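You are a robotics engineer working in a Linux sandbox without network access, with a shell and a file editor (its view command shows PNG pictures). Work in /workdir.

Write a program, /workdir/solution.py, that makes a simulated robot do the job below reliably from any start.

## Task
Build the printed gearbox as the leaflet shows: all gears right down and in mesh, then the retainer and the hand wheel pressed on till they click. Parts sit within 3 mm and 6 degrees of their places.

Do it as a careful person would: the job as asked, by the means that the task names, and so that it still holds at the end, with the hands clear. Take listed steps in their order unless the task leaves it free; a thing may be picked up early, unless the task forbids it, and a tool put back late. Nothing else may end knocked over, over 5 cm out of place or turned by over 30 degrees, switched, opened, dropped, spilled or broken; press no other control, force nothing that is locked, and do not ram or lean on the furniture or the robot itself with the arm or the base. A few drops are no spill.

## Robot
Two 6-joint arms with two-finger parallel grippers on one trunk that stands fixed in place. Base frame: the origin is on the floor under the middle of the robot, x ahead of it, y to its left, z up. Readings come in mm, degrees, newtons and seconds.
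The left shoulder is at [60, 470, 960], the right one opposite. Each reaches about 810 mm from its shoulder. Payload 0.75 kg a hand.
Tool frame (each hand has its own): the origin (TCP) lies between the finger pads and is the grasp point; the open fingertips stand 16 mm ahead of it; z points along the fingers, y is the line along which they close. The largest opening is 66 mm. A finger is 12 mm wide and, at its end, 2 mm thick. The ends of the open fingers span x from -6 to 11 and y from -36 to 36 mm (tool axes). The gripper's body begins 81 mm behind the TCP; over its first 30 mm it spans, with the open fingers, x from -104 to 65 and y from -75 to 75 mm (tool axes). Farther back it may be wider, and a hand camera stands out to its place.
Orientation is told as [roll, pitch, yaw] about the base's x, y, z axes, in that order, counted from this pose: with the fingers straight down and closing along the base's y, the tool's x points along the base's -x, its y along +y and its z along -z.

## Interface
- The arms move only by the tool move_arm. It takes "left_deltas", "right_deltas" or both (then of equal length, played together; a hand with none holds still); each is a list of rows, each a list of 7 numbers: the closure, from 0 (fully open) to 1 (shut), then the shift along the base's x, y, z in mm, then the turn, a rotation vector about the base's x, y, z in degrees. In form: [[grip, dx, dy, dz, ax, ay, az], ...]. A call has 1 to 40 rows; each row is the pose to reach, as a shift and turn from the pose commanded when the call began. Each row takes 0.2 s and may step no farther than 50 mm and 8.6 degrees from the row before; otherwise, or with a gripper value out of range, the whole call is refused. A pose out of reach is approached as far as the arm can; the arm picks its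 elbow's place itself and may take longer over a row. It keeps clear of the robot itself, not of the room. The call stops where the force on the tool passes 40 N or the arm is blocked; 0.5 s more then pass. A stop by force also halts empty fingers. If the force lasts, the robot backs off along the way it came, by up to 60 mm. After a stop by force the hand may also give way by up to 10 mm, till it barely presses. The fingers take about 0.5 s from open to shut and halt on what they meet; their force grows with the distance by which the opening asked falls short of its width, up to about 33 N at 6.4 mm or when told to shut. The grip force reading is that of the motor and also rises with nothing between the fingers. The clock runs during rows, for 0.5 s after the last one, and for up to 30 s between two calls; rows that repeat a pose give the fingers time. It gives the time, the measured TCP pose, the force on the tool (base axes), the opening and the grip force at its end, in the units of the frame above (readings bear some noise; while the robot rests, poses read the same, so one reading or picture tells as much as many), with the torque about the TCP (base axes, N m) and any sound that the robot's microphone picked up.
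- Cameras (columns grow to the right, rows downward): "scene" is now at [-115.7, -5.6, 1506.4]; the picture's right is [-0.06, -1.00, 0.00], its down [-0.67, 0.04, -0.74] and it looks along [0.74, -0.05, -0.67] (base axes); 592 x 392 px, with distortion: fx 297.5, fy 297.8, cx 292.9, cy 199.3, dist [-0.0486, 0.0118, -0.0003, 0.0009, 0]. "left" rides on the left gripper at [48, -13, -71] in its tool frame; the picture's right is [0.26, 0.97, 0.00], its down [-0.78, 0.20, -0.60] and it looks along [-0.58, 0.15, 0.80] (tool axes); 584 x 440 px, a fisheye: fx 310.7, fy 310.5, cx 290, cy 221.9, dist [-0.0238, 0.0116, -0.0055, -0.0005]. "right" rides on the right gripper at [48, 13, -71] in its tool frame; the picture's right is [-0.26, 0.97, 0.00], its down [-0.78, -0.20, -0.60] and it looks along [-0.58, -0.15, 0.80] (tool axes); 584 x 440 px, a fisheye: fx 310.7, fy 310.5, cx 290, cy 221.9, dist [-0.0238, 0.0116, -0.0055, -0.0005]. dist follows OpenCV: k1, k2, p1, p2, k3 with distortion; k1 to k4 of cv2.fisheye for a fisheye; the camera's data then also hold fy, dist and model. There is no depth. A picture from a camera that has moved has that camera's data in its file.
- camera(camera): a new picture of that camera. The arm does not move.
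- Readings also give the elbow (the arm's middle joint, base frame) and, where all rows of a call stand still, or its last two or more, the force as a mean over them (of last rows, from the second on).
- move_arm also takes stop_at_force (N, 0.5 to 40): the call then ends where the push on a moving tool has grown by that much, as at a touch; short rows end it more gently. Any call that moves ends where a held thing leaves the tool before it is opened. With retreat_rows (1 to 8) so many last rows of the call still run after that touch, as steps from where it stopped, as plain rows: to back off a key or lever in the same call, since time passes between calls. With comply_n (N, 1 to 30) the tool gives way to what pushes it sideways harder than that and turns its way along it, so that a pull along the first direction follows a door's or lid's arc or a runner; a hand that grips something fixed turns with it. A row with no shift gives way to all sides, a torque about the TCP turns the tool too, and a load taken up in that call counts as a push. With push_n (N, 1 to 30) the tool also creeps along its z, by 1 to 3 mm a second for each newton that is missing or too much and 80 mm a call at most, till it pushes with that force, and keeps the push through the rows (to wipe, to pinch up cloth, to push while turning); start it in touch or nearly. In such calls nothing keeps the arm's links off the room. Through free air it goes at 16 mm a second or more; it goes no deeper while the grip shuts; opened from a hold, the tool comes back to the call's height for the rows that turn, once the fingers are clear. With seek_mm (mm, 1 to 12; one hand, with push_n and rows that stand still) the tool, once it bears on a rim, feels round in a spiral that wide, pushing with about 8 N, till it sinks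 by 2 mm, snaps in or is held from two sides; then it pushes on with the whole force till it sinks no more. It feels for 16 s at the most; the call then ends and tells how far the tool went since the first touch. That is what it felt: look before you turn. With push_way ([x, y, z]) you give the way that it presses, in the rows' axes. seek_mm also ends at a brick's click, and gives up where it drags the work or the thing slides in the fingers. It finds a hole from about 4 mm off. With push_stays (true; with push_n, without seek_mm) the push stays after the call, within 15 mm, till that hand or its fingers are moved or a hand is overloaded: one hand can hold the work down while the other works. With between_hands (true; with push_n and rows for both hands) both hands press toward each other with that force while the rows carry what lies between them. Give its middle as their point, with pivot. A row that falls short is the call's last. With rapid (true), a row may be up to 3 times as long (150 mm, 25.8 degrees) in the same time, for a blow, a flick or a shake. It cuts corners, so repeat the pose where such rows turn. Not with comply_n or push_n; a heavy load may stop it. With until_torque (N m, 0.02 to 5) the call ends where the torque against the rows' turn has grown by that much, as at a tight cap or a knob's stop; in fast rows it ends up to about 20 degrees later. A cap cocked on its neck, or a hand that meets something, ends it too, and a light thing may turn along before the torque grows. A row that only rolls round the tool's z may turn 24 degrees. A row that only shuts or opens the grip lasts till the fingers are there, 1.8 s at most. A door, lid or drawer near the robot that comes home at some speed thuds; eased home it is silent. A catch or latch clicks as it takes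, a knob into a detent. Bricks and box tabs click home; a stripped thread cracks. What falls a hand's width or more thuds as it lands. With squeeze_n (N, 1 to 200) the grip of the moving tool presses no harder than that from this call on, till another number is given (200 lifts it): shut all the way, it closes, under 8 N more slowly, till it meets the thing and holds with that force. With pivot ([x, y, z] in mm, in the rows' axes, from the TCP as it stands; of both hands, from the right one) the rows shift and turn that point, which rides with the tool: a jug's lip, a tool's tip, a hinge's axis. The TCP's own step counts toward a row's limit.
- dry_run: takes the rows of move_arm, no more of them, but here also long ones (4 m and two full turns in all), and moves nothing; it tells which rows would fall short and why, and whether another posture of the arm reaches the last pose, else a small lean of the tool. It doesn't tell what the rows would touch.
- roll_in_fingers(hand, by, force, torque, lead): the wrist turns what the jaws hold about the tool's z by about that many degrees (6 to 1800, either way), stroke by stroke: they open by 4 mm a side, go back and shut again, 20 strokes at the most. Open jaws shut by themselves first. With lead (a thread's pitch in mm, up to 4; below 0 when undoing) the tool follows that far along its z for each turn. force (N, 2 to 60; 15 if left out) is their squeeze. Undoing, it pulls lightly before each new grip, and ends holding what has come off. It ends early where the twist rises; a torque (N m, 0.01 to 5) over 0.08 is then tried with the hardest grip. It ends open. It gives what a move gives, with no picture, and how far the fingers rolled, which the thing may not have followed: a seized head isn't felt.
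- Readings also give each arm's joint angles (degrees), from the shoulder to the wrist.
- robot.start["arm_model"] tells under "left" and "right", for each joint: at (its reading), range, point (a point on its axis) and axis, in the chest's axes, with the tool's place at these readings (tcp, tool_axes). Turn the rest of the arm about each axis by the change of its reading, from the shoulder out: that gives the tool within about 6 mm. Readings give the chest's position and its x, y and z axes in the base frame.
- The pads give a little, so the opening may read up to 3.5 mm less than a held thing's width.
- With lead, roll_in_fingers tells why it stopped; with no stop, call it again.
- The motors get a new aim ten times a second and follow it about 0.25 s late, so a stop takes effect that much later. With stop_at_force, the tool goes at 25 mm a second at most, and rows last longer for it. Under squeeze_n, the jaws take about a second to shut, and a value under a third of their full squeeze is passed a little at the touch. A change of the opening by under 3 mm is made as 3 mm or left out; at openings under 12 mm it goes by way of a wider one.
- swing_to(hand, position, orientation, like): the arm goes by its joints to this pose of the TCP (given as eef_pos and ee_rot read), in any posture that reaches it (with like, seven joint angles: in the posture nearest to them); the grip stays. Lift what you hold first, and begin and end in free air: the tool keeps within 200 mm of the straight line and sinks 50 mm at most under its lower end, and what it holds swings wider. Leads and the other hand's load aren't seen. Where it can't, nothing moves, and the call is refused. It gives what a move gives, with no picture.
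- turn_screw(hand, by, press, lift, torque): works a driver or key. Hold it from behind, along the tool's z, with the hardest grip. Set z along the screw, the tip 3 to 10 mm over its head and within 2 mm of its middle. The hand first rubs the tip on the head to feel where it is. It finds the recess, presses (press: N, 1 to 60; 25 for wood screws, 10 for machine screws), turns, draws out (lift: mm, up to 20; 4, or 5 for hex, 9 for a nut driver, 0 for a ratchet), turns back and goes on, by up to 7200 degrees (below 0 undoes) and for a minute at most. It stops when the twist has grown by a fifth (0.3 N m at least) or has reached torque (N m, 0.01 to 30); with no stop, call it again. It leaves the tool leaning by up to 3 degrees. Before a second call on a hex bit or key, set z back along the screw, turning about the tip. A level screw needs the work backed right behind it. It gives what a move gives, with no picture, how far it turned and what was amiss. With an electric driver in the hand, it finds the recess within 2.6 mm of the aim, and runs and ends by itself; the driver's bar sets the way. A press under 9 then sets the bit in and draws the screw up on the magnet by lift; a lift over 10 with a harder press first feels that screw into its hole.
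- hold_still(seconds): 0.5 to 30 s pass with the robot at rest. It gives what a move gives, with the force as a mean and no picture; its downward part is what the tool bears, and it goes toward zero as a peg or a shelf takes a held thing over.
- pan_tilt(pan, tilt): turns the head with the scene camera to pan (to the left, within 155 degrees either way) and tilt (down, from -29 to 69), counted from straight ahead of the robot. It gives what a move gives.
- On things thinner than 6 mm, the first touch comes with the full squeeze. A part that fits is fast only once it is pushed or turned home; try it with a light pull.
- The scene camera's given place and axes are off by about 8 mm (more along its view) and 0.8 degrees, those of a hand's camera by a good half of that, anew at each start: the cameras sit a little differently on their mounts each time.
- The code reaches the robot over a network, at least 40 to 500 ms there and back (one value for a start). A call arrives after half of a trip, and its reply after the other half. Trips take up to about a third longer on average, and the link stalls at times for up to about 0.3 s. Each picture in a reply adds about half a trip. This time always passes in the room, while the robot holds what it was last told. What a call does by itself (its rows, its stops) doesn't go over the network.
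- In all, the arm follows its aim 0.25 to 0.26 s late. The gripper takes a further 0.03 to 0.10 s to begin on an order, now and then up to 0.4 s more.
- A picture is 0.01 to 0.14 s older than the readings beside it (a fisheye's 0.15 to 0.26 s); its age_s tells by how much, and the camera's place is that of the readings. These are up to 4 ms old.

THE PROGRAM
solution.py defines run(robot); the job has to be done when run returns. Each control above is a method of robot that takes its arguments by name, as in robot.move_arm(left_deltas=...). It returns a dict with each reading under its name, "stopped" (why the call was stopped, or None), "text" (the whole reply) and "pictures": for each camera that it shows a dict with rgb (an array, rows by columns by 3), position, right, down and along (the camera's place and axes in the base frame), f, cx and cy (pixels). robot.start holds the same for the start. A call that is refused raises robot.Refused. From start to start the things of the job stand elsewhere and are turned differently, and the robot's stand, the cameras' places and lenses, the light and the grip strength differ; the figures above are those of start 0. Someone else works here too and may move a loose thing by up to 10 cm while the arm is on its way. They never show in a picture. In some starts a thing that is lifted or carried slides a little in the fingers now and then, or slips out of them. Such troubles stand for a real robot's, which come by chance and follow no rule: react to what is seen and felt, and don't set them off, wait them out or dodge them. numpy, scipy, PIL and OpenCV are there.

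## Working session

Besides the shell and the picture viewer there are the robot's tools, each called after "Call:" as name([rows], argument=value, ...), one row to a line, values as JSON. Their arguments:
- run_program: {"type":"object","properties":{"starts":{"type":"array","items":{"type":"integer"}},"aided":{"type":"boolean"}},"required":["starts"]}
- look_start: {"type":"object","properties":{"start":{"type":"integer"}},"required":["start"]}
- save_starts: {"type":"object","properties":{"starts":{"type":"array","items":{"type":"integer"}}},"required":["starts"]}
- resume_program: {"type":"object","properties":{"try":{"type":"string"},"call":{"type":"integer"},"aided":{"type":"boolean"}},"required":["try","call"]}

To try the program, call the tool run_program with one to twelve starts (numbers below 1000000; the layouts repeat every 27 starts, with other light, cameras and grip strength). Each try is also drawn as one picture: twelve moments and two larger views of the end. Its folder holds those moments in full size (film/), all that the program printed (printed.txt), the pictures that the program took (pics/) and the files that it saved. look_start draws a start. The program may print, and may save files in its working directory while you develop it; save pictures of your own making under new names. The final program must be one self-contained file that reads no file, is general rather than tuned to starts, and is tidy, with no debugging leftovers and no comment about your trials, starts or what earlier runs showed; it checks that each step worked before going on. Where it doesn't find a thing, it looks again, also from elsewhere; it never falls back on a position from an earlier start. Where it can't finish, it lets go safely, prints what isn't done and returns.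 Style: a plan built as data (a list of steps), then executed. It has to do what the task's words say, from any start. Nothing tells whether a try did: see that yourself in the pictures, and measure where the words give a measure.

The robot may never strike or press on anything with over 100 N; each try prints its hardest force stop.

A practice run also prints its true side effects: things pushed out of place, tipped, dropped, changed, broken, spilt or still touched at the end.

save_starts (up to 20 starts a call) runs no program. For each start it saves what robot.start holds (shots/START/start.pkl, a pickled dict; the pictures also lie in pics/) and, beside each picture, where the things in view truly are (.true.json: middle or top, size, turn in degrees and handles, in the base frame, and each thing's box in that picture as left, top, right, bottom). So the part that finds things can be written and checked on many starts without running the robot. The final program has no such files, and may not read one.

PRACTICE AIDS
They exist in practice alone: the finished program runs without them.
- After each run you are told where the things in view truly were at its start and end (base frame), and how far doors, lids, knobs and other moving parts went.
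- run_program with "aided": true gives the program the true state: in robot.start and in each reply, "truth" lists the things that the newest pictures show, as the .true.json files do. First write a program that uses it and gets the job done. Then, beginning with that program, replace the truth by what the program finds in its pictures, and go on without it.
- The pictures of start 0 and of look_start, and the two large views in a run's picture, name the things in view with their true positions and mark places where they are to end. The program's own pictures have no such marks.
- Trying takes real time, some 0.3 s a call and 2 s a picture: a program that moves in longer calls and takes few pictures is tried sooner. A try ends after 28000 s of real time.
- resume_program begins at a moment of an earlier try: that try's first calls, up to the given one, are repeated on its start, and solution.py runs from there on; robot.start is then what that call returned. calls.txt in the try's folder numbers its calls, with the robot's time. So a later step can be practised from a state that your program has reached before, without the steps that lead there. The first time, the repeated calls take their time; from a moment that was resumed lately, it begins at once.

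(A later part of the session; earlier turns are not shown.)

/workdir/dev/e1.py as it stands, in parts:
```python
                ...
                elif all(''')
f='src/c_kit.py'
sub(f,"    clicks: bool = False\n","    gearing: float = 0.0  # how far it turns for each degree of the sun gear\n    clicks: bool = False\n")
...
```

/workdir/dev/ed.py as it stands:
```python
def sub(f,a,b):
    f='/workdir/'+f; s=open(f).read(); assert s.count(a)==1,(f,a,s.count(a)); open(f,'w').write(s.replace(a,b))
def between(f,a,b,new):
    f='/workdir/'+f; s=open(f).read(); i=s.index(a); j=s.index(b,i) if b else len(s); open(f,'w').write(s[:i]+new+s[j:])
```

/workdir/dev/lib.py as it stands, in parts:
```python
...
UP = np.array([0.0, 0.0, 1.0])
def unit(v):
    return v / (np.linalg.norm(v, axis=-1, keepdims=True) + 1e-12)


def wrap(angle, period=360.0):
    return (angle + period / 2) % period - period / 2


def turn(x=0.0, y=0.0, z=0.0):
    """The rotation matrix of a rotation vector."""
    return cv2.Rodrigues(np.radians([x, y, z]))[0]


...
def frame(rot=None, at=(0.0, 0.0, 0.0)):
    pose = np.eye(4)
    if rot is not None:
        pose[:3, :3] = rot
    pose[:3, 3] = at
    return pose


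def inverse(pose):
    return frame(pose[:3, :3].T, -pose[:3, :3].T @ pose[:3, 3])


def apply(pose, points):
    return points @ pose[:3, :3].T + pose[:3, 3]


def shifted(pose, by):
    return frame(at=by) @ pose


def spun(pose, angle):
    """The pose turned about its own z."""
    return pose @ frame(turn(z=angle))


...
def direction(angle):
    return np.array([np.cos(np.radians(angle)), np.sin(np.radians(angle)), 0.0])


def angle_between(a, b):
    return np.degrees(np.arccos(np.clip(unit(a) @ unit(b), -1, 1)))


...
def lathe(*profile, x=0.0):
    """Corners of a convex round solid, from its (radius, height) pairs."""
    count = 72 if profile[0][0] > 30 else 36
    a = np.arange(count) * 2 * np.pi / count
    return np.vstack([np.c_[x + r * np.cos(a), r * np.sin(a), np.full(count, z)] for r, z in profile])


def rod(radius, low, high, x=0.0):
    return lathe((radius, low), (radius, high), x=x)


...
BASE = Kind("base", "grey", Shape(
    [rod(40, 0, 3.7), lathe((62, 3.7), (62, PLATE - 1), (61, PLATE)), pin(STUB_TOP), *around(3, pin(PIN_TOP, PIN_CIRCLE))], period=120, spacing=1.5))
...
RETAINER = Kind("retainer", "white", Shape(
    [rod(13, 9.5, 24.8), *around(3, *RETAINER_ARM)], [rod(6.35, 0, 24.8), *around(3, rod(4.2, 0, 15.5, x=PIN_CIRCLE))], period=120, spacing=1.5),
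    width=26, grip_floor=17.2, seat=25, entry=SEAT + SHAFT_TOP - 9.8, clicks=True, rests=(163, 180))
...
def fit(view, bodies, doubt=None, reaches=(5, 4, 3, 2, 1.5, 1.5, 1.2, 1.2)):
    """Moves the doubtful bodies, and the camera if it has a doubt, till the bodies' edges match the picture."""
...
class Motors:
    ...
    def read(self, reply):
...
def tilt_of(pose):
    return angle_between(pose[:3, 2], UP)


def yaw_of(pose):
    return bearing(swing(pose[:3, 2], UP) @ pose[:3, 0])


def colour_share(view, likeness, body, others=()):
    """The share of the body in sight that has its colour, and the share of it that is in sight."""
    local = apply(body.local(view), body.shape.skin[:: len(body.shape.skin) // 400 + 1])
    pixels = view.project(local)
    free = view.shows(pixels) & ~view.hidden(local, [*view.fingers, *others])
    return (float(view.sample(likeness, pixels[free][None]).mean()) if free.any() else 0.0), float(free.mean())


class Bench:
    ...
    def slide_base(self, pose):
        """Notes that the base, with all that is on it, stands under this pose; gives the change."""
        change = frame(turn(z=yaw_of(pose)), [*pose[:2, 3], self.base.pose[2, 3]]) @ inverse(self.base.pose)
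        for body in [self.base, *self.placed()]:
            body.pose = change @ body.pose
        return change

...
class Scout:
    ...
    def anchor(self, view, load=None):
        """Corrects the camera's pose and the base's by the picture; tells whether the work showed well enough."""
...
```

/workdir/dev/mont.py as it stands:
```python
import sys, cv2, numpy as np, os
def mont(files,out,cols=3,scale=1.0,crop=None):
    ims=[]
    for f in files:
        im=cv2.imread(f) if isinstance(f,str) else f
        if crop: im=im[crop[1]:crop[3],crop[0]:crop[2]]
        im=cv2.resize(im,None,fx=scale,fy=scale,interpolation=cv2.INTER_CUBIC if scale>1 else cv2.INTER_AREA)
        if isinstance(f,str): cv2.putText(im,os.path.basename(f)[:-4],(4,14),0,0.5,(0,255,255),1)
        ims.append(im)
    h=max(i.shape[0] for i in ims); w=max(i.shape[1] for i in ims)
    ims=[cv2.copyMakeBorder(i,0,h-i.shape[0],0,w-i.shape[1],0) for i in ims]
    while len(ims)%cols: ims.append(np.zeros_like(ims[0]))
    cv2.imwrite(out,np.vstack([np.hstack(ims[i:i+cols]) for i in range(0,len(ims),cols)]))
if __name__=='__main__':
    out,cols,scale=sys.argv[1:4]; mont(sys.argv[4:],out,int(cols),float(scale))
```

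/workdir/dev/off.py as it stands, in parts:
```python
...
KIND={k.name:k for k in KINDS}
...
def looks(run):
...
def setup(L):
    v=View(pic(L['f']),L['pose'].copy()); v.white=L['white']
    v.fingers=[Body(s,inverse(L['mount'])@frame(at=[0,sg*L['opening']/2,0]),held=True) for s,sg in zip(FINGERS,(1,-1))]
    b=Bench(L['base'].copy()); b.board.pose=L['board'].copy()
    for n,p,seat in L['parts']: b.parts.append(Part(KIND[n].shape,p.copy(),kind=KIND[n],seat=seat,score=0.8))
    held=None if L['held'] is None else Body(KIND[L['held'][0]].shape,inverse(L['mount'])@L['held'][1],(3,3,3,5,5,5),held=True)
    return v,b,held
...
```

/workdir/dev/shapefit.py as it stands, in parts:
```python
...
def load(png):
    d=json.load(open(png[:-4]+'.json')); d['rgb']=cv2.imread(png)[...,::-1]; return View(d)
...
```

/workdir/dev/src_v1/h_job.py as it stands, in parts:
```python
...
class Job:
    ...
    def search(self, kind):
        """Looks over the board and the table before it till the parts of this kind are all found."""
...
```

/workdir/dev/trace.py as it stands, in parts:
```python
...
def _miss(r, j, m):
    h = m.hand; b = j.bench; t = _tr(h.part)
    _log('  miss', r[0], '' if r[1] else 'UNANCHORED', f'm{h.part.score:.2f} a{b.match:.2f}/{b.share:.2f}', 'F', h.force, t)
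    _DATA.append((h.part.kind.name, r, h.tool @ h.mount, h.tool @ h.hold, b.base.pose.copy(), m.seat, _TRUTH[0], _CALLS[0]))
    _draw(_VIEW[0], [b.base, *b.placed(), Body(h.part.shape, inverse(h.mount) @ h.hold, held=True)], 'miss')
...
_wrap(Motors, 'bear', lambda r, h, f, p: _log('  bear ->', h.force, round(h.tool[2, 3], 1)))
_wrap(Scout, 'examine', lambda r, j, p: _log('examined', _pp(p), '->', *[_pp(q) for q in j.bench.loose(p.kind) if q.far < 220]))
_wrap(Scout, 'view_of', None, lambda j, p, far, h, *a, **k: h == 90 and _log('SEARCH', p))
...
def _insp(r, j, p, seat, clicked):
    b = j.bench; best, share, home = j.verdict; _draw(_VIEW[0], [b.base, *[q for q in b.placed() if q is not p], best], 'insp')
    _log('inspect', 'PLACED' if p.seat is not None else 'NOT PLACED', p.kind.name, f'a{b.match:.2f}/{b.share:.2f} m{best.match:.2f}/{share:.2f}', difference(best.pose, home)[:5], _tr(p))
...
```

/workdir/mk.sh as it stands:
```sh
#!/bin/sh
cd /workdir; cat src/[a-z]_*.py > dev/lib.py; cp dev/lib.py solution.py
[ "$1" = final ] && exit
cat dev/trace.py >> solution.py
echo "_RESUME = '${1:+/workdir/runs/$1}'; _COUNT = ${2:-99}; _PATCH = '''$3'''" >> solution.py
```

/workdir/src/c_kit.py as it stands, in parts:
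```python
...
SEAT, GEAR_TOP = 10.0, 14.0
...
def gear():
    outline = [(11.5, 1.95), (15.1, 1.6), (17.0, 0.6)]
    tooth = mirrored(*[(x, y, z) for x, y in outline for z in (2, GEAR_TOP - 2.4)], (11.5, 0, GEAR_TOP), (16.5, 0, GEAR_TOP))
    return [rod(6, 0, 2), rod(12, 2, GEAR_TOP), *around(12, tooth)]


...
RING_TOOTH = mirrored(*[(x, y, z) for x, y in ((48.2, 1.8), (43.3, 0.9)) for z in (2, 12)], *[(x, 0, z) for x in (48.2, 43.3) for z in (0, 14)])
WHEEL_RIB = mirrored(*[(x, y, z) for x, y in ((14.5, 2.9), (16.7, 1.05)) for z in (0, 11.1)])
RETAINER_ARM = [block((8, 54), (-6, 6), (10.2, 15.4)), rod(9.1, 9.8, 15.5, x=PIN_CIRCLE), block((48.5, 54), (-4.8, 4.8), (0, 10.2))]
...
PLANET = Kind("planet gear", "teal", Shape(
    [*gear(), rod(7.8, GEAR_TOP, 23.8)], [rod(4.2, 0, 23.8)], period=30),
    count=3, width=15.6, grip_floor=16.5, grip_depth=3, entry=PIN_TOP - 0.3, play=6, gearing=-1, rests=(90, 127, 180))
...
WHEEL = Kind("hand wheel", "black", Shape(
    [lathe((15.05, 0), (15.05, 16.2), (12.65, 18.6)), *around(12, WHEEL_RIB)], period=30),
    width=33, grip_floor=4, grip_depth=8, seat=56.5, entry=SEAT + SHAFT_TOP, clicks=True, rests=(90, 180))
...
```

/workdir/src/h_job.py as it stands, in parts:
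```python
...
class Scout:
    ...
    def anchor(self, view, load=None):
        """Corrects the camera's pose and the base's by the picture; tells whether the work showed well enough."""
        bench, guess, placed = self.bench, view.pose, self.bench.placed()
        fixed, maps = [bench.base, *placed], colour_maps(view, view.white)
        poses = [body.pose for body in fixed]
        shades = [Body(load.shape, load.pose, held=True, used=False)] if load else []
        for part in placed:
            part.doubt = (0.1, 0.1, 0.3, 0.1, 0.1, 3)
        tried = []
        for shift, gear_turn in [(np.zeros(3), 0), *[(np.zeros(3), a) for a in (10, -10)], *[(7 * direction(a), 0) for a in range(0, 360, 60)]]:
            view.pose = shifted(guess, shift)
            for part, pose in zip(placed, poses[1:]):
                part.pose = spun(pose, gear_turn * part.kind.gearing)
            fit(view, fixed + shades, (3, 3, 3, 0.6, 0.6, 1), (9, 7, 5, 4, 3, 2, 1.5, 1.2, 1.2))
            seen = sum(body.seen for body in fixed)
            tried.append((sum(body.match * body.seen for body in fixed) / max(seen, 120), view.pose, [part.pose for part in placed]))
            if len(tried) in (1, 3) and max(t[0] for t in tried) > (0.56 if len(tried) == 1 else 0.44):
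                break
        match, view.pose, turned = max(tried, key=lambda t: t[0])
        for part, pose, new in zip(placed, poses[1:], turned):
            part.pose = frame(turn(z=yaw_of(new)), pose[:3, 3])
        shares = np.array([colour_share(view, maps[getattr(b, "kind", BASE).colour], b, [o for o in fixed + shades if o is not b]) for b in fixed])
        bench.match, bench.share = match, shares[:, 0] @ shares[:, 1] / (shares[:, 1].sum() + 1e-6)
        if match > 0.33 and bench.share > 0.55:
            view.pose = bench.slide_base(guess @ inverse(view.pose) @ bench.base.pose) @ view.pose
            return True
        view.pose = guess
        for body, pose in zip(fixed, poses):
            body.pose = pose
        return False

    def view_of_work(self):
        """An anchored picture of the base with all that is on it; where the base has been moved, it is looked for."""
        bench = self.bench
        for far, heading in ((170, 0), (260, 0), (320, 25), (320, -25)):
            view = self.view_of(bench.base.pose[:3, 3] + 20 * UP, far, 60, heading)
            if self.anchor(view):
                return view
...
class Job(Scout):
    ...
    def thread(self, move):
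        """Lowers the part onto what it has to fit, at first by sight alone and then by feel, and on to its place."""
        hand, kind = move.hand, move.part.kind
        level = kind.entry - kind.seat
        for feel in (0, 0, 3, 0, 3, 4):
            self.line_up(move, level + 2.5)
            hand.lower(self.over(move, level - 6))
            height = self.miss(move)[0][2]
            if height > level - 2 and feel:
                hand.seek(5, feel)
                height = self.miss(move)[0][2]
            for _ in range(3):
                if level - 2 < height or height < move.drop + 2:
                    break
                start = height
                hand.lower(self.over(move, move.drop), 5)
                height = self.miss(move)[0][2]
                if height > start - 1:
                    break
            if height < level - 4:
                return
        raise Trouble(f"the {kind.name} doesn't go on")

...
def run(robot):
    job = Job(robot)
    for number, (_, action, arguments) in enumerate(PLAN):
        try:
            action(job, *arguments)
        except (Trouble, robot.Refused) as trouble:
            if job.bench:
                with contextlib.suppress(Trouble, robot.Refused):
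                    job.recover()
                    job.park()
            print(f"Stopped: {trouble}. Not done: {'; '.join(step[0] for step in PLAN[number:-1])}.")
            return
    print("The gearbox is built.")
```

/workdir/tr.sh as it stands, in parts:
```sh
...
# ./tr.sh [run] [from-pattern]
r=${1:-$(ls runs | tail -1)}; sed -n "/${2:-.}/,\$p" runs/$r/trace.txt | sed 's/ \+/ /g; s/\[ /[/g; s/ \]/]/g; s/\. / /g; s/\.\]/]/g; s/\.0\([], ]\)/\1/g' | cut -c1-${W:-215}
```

```bash
cd /workdir; ls runs/024_start3 | grep -v "^ov_\|^snap_"; cat > dev/bias.py <<'E'
import sys; sys.path.insert(0,'/workdir/dev')
from off import *
rows={}
for f in sorted(sum([glob.glob(f'/workdir/runs/{r}_*/data.pkl') for r in sys.argv[1:]],[])):
    for name,(miss,anch),cam,pose,base,seat,truth,call in pickle.load(open(f,'rb')):
        if not truth or not anch: continue
        k=KIND[name]; B=[t for t in truth if t['name']=='gearbox base']; own=[t for t in truth if name in t['name']]
        if not B or not own: continue
        B=B[0]; mid=(k.shape.low+k.shape.high)/2
        est=apply(pose,mid)-base[:3,3]
        dy=wrap(B['yaw']+90-yaw_of(base),120)
        t=min(own,key=lambda t:np.linalg.norm(np.array(t['centre'])-apply(pose,mid)))
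        tr=turn(z=-dy)@(np.array(t['centre'])-[*B['centre'][:2],750])
        if k is RETAINER:
            mid=np.array([0,0,mid[2]]); est=apply(pose,mid)-base[:3,3]
            # bbox centre offset of the retainer
            c=(RETAINER.shape.low+RETAINER.shape.high)/2; best=None
            for s in range(3):
                e=apply(spun(pose,120*s),c)-base[:3,3]
                if best is None or np.linalg.norm(e-tr)<np.linalg.norm(best-tr): best=e
            est=best
        d=tr-est; ray=apply(pose,mid)-cam[:3,3]; h=unit(ray*[1,1,0]); s=np.cross(UP,h)
        rows.setdefault(name,[]).append([d@h,d@s,d[2],np.linalg.norm(ray),angle_between(ray,-UP),tilt_of(pose),t['tilt'],miss[2]>k.entry-k.seat])
for n,r in rows.items():
    r=np.array(r); r=r[(r[:,7]>0)&(np.abs(r[:,:3]).max(1)<4)]
    print(f'{n:12s} n{len(r)} true-est along/side/up mean',r[:,:3].mean(0),'sd',r[:,:3].std(0),'far/angle/tilt/true tilt',r[:,3:7].mean(0))
E
python3 dev/bias.py 024
```

```text
calls.txt
data.pkl
film
film.png
pics
printed.txt
solution.py
states.pkl
trace.txt
sun gear     n9 true-est along/side/up mean [ 0.61 -0.17 -0.43] sd [0.41 0.28 0.4 ] far/angle/tilt/true tilt [97.96 57.36  0.35  0.67]
planet gear  n27 true-est along/side/up mean [ 0.63  0.17 -0.33] sd [0.75 0.46 0.41] far/angle/tilt/true tilt [100.41  64.31   0.55   1.52]
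ring gear    n5 true-est along/side/up mean [-0.48 -0.63  0.25] sd [0.38 0.25 0.17] far/angle/tilt/true tilt [109.85  70.48   0.26   0.2 ]
retainer     n9 true-est along/side/up mean [-0.16 -0.07  0.2 ] sd [0.6  0.64 0.44] far/angle/tilt/true tilt [99.07 59.9   0.4   0.22]
hand wheel   n17 true-est along/side/up mean [ 1.62  0.19 -0.55] sd [0.89 0.74 0.4 ] far/angle/tilt/true tilt [92.9  64.44  0.61  0.88]
```

```bash
cd /workdir; python3 - <<'E'
import sys; sys.path.insert(0,'dev')
from ed import *
sub('src/c_kit.py',"((14.5, 2.9), (16.7, 1.05)) for z in (0, 11.1)","((14.75, 2.95), (16.97, 1.07)) for z in (0, 11.3)")
sub('src/c_kit.py',"lathe((15.05, 0), (15.05, 16.2), (12.65, 18.6))","lathe((15.3, 0), (15.3, 16.45), (12.85, 18.9))")
sub('src/c_kit.py',"[(11.5, 1.95), (15.1, 1.6), (17.0, 0.6)]","[(11.5, 1.96), (15.2, 1.61), (17.1, 0.6)]")
sub('src/c_kit.py',"(16.5, 0, GEAR_TOP))","(16.6, 0, GEAR_TOP))")
sub('src/c_kit.py',"rod(12, 2, GEAR_TOP)","rod(12.07, 2, GEAR_TOP)")
sub('src/c_kit.py',"rod(7.8, GEAR_TOP, 23.8)], [rod(4.2, 0, 23.8)]","rod(7.85, GEAR_TOP, 23.9)], [rod(4.22, 0, 23.9)]")
E
./mk.sh; cat > dev/t_anchor.py <<'E'
import sys; sys.path.insert(0,'/workdir/dev')
from off import *
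rng=np.random.default_rng(0)
for run in sys.argv[1:]:
    Ls=looks(run); calls=sorted(int(os.path.basename(f).split('_')[1]) for f in glob.glob(f'/workdir/runs/{run}/ov_*_miss.jpg')+glob.glob(f'/workdir/runs/{run}/ov_*_insp.jpg'))
    for c in calls[::3]:
        out=[]
        for d in (0,10,18,30,60):
            v,b,held=setup(Ls[c]); s=object.__new__(Scout); s.bench=b; true=b.base.pose.copy()
            if held: fit(v,[held],None,(4,3,2,1.5,1.2))
            b.slide_base(shifted(true,d*direction(rng.uniform(0,360))))
            ok=s.anchor(v,held)
            out.append(f"{b.match:.2f}/{b.share:.2f}{'*%.0f'%np.linalg.norm(b.base.pose[:3,3]-true[:3,3]) if ok else '  '}")
        print(c,(Ls[c]['held'] or ['-'])[0][:4].ljust(4),*out)
E
time python3 dev/t_anchor.py 024_start3 024_start20
```

```text
34 sun  0.68/0.89*0 0.68/0.89*0 0.36/0.87*4 0.19/0.50   0.17/0.18  
45 sun  0.69/0.75*1 0.69/0.75*1 0.33/0.79   0.11/0.59   0.23/0.47  
65 plan 0.66/0.89*0 0.66/0.89*0 0.26/0.65   0.21/0.18   0.20/0.17  
79 plan 0.61/0.89*0 0.61/0.89*0 0.21/0.18   0.23/0.43   0.18/0.09  
93 -    0.56/0.91*1 0.54/0.90*1 0.34/0.82*5 0.16/0.52   0.10/0.12  
112 plan 0.59/0.70*0 0.59/0.70*0 0.47/0.73*1 0.17/0.18   0.17/0.07  
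135 plan 0.61/0.93*0 0.62/0.93*0 0.23/0.64   0.19/0.26   0.15/0.05  
150 plan 0.57/0.87*1 0.57/0.87*1 0.25/0.56   0.25/0.24   0.21/0.11  
171 ring 0.51/0.54   0.51/0.54   0.21/0.28   0.18/0.06   0.11/0.01  
185 -    0.60/0.90*0 0.62/0.90*0 0.27/0.40   0.22/0.16   0.19/0.05  
201 reta 0.59/0.89*0 0.31/0.80   0.22/0.32   0.22/0.16   0.18/0.08  
224 -    0.58/0.85*1 0.58/0.85*1 0.22/0.29   0.20/0.16   0.20/0.21  
245 hand 0.52/0.74*1 0.53/0.74*1 0.21/0.33   0.20/0.12   0.16/0.14  
254 hand 0.52/0.72*0 0.53/0.72*1 0.22/0.50   0.24/0.12   0.18/0.18  
285 hand 0.57/0.90*0 0.26/0.68   0.23/0.26   0.19/0.13   0.28/0.32  
292 hand 0.54/0.86*1 0.27/0.72   0.24/0.59   0.17/0.14   0.20/0.27  
300 hand 0.49/0.82*3 0.49/0.82*3 0.20/0.29   0.17/0.10   0.19/0.28  
33 sun  0.68/0.75*0 0.68/0.75*0 0.18/0.68   0.20/0.60   0.13/0.47  
45 sun  0.67/0.80*1 0.67/0.80*1 0.33/0.80*10 0.15/0.45   0.14/0.37  
63 plan 0.65/0.89*0 0.65/0.89*0 0.36/0.85*3 0.13/0.36   0.07/0.11  
78 plan 0.56/0.68*1 0.25/0.57   0.19/0.48   0.13/0.55   0.13/0.10  
96 plan 0.58/0.75*1 0.58/0.75*0 0.25/0.74   0.19/0.49   0.09/0.12  
105 plan 0.52/0.65*1 0.52/0.65*1 0.17/0.25   0.20/0.37   0.09/0.10  
120 plan 0.52/0.57*1 0.52/0.58*1 0.20/0.60   0.21/0.27   0.23/0.24  
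138 plan 0.56/0.79*0 0.56/0.79*0 0.23/0.59   0.19/0.22   0.14/0.03  
153 plan 0.51/0.66*1 0.51/0.66*1 0.19/0.19   0.19/0.11   0.20/0.05  
188 ring 0.50/0.60*0 0.51/0.60*0 0.23/0.40   0.15/0.08   0.17/0.11  
201 -    0.61/0.89*1 0.61/0.89*1 0.30/0.48   0.27/0.23   0.20/0.10  
219 reta 0.48/0.87*0 0.27/0.74   0.23/0.13   0.26/0.05   0.36/0.61*52
236 reta 0.41/0.75*0 0.41/0.75*0 0.19/0.37   0.16/0.06   0.11/0.03  
263 hand 0.50/0.87*0 0.50/0.87*0 0.24/0.48   0.21/0.10   0.16/0.10  
274 hand 0.45/0.82*1 0.44/0.82*1 0.21/0.45   0.14/0.09   0.17/0.27  
real	2m10.118s
user	2m9.986s
sys	0m0.084s
```

```bash
cd /workdir; python3 - <<'E'
import sys; sys.path.insert(0,'dev')
from ed import *
between('src/h_job.py',"        tried = []\n        for shift, gear_turn","        view.pose = guess\n",'''        tried = []

        def try_from(camera, gears):
            view.pose = camera
            for part, pose in zip(placed, gears):
                part.pose = pose
            fit(view, fixed + shades, (3, 3, 3, 0.6, 0.6, 1), (9, 7, 5, 4, 3, 2, 1.5, 1.2, 1.2))
            seen = sum(body.seen for body in fixed)
            tried.append((sum(body.match * body.seen for body in fixed) / max(seen, 120), view.pose, [part.pose for part in placed]))
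            tried.sort(key=lambda t: -t[0])

        for shift, gear_turn in [(np.zeros(3), 0), *[(np.zeros(3), a) for a in (10, -10)], *[(7 * direction(a), 0) for a in range(0, 360, 60)]]:
            try_from(shifted(guess, shift), [spun(pose, gear_turn * part.kind.gearing) for part, pose in zip(placed, poses[1:])])
            if len(tried) in (1, 3) and tried[0][0] > (0.56 if len(tried) == 1 else 0.44):
                break
        else:
            for _ in range(2):
                try_from(*tried[0][1:])
        match, view.pose, turned = tried[0]
        for part, pose, new in zip(placed, poses[1:], turned):
            part.pose = frame(turn(z=yaw_of(new)), pose[:3, 3])
        shares = np.array([colour_share(view, maps[getattr(b, "kind", BASE).colour], b, [o for o in fixed + shades if o is not b]) for b in fixed])
        sighted = guess @ inverse(view.pose) @ bench.base.pose
        moved = np.linalg.norm(sighted[:3, 3] - bench.base.pose[:3, 3])
        bench.match, bench.share = match, shares[:, 0] @ shares[:, 1] / (shares[:, 1].sum() + 1e-6)
        if match > (0.32 if moved < 5 else 0.4) and bench.share > 0.42:
            view.pose = bench.slide_base(sighted) @ view.pose
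            return True
''')
sub('src/h_job.py',"for feel in (0, 0, 3, 0, 3, 4):","for feel in (0, 0, 0, 0, 3, 0, 4):")
E
./mk.sh; cat > dev/sum.py <<'E'
"""python3 dev/sum.py 025 : one block for each start, with what was out of the ordinary"""
import sys, glob, re, os
for d in sorted(sum([glob.glob(f'/workdir/runs/{r}*') for r in sys.argv[1:]],[]), key=lambda d:(d.split('/')[-1][:3],int(d.split('start')[-1]))):
    if not os.path.exists(d+'/trace.txt'): print(d,'no trace'); continue
    L=[re.sub(r'\s+',' ',l).replace('[ ','[').replace(' ]',']') for l in open(d+'/trace.txt')]
    pecks=[]; ev=[]; last=''; amin=1; imin=1; un=0; hm=1
    for l in L:
        m=re.match(r'\[(\d+) ([\d+]+)s\] (.*)',l)
        if not m: ev.append(l[:110]); continue
        c,t,s=m.groups()
        if s.startswith('=='): pecks.append('')
        elif s.startswith('plan') and pecks: hand=s[5].upper() if s[5] in 'lr' else '?'; spot='spot' in s
        elif s.startswith('held'): pecks[-1]+=hand+('~' if spot else '')
        elif s.startswith('lower'): pecks[-1]+='.' if 'True' in s else 'x'
        elif s.startswith('seek'): pecks[-1]+='S'
        elif s.startswith('miss'):
            k=re.search(r'm([\d.]+) a([\d.]+)/',s); hm=min(hm,float(k[1]))
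            if 'UNANCH' in s: un+=1; pecks[-1]+='u'
            else: amin=min(amin,float(k[2]))
        elif s.startswith('inspect'):
            imin=min(imin,float(re.search(r' m([\d.]+)/',s)[1]))
            if 'NOT' in s: ev.append(c+' '+s[8:130])
        elif s.startswith('TROUBLE'):
            msg=s.split(' ',3)[3]
            if msg!=last: ev.append(c+' !'+s[11:90])
            last=msg; continue
        elif s.startswith('SEARCH'): pecks[-1]+='?'
        elif s.startswith('examined'): pecks[-1]+='e'
        elif s.startswith('SLID'): pecks[-1]+='/'
        elif s.startswith('ABOVE'): pecks[-1]+='A'
        elif s.startswith('REFUSED'): ev.append(c+' '+s[:120])
        elif s.startswith('SAID'):
            if 'snap' in s or 'click' in s: pecks[-1]+='*'
            elif 'first touch' not in s: ev.append(c+' '+s[6:100])
        last=''
    print(d.split('start')[-1],'|',open(d+'/printed.txt').read().strip()[:90].replace('The gearbox is built.','ok'),f'{c} calls {t}s a{amin} h{hm} i{imin} |',' '.join(p or '-' for p in pecks[:8]))
    for e in ev[:14]: print('     ',e)
E
python3 dev/sum.py 024
```

```text
3 | ok 312 calls 110+973s a0.46 h0.42 i0.47 | - L.. Rx.xx R.. R.. eLu.u.u R..* LxxxS/.eRx.*
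      262 !move the left arm can't reach 
20 | ok 287 calls 117+988s a0.39 h0.42 i0.45 | - R.. R.. Rx.xu. R/.. ?L.. R.x..* R..*
      167 'stopped in row 5 (left hand): the held thing left the tool; CM'] 
      169 !weigh_up the ring gear is not in the fingers 
28 | ok 275 calls 105+860s a0.39 h0.45 i0.54 | - Lx.. eL.. R.. R.. L.. eR.xx* Lx.x*
```

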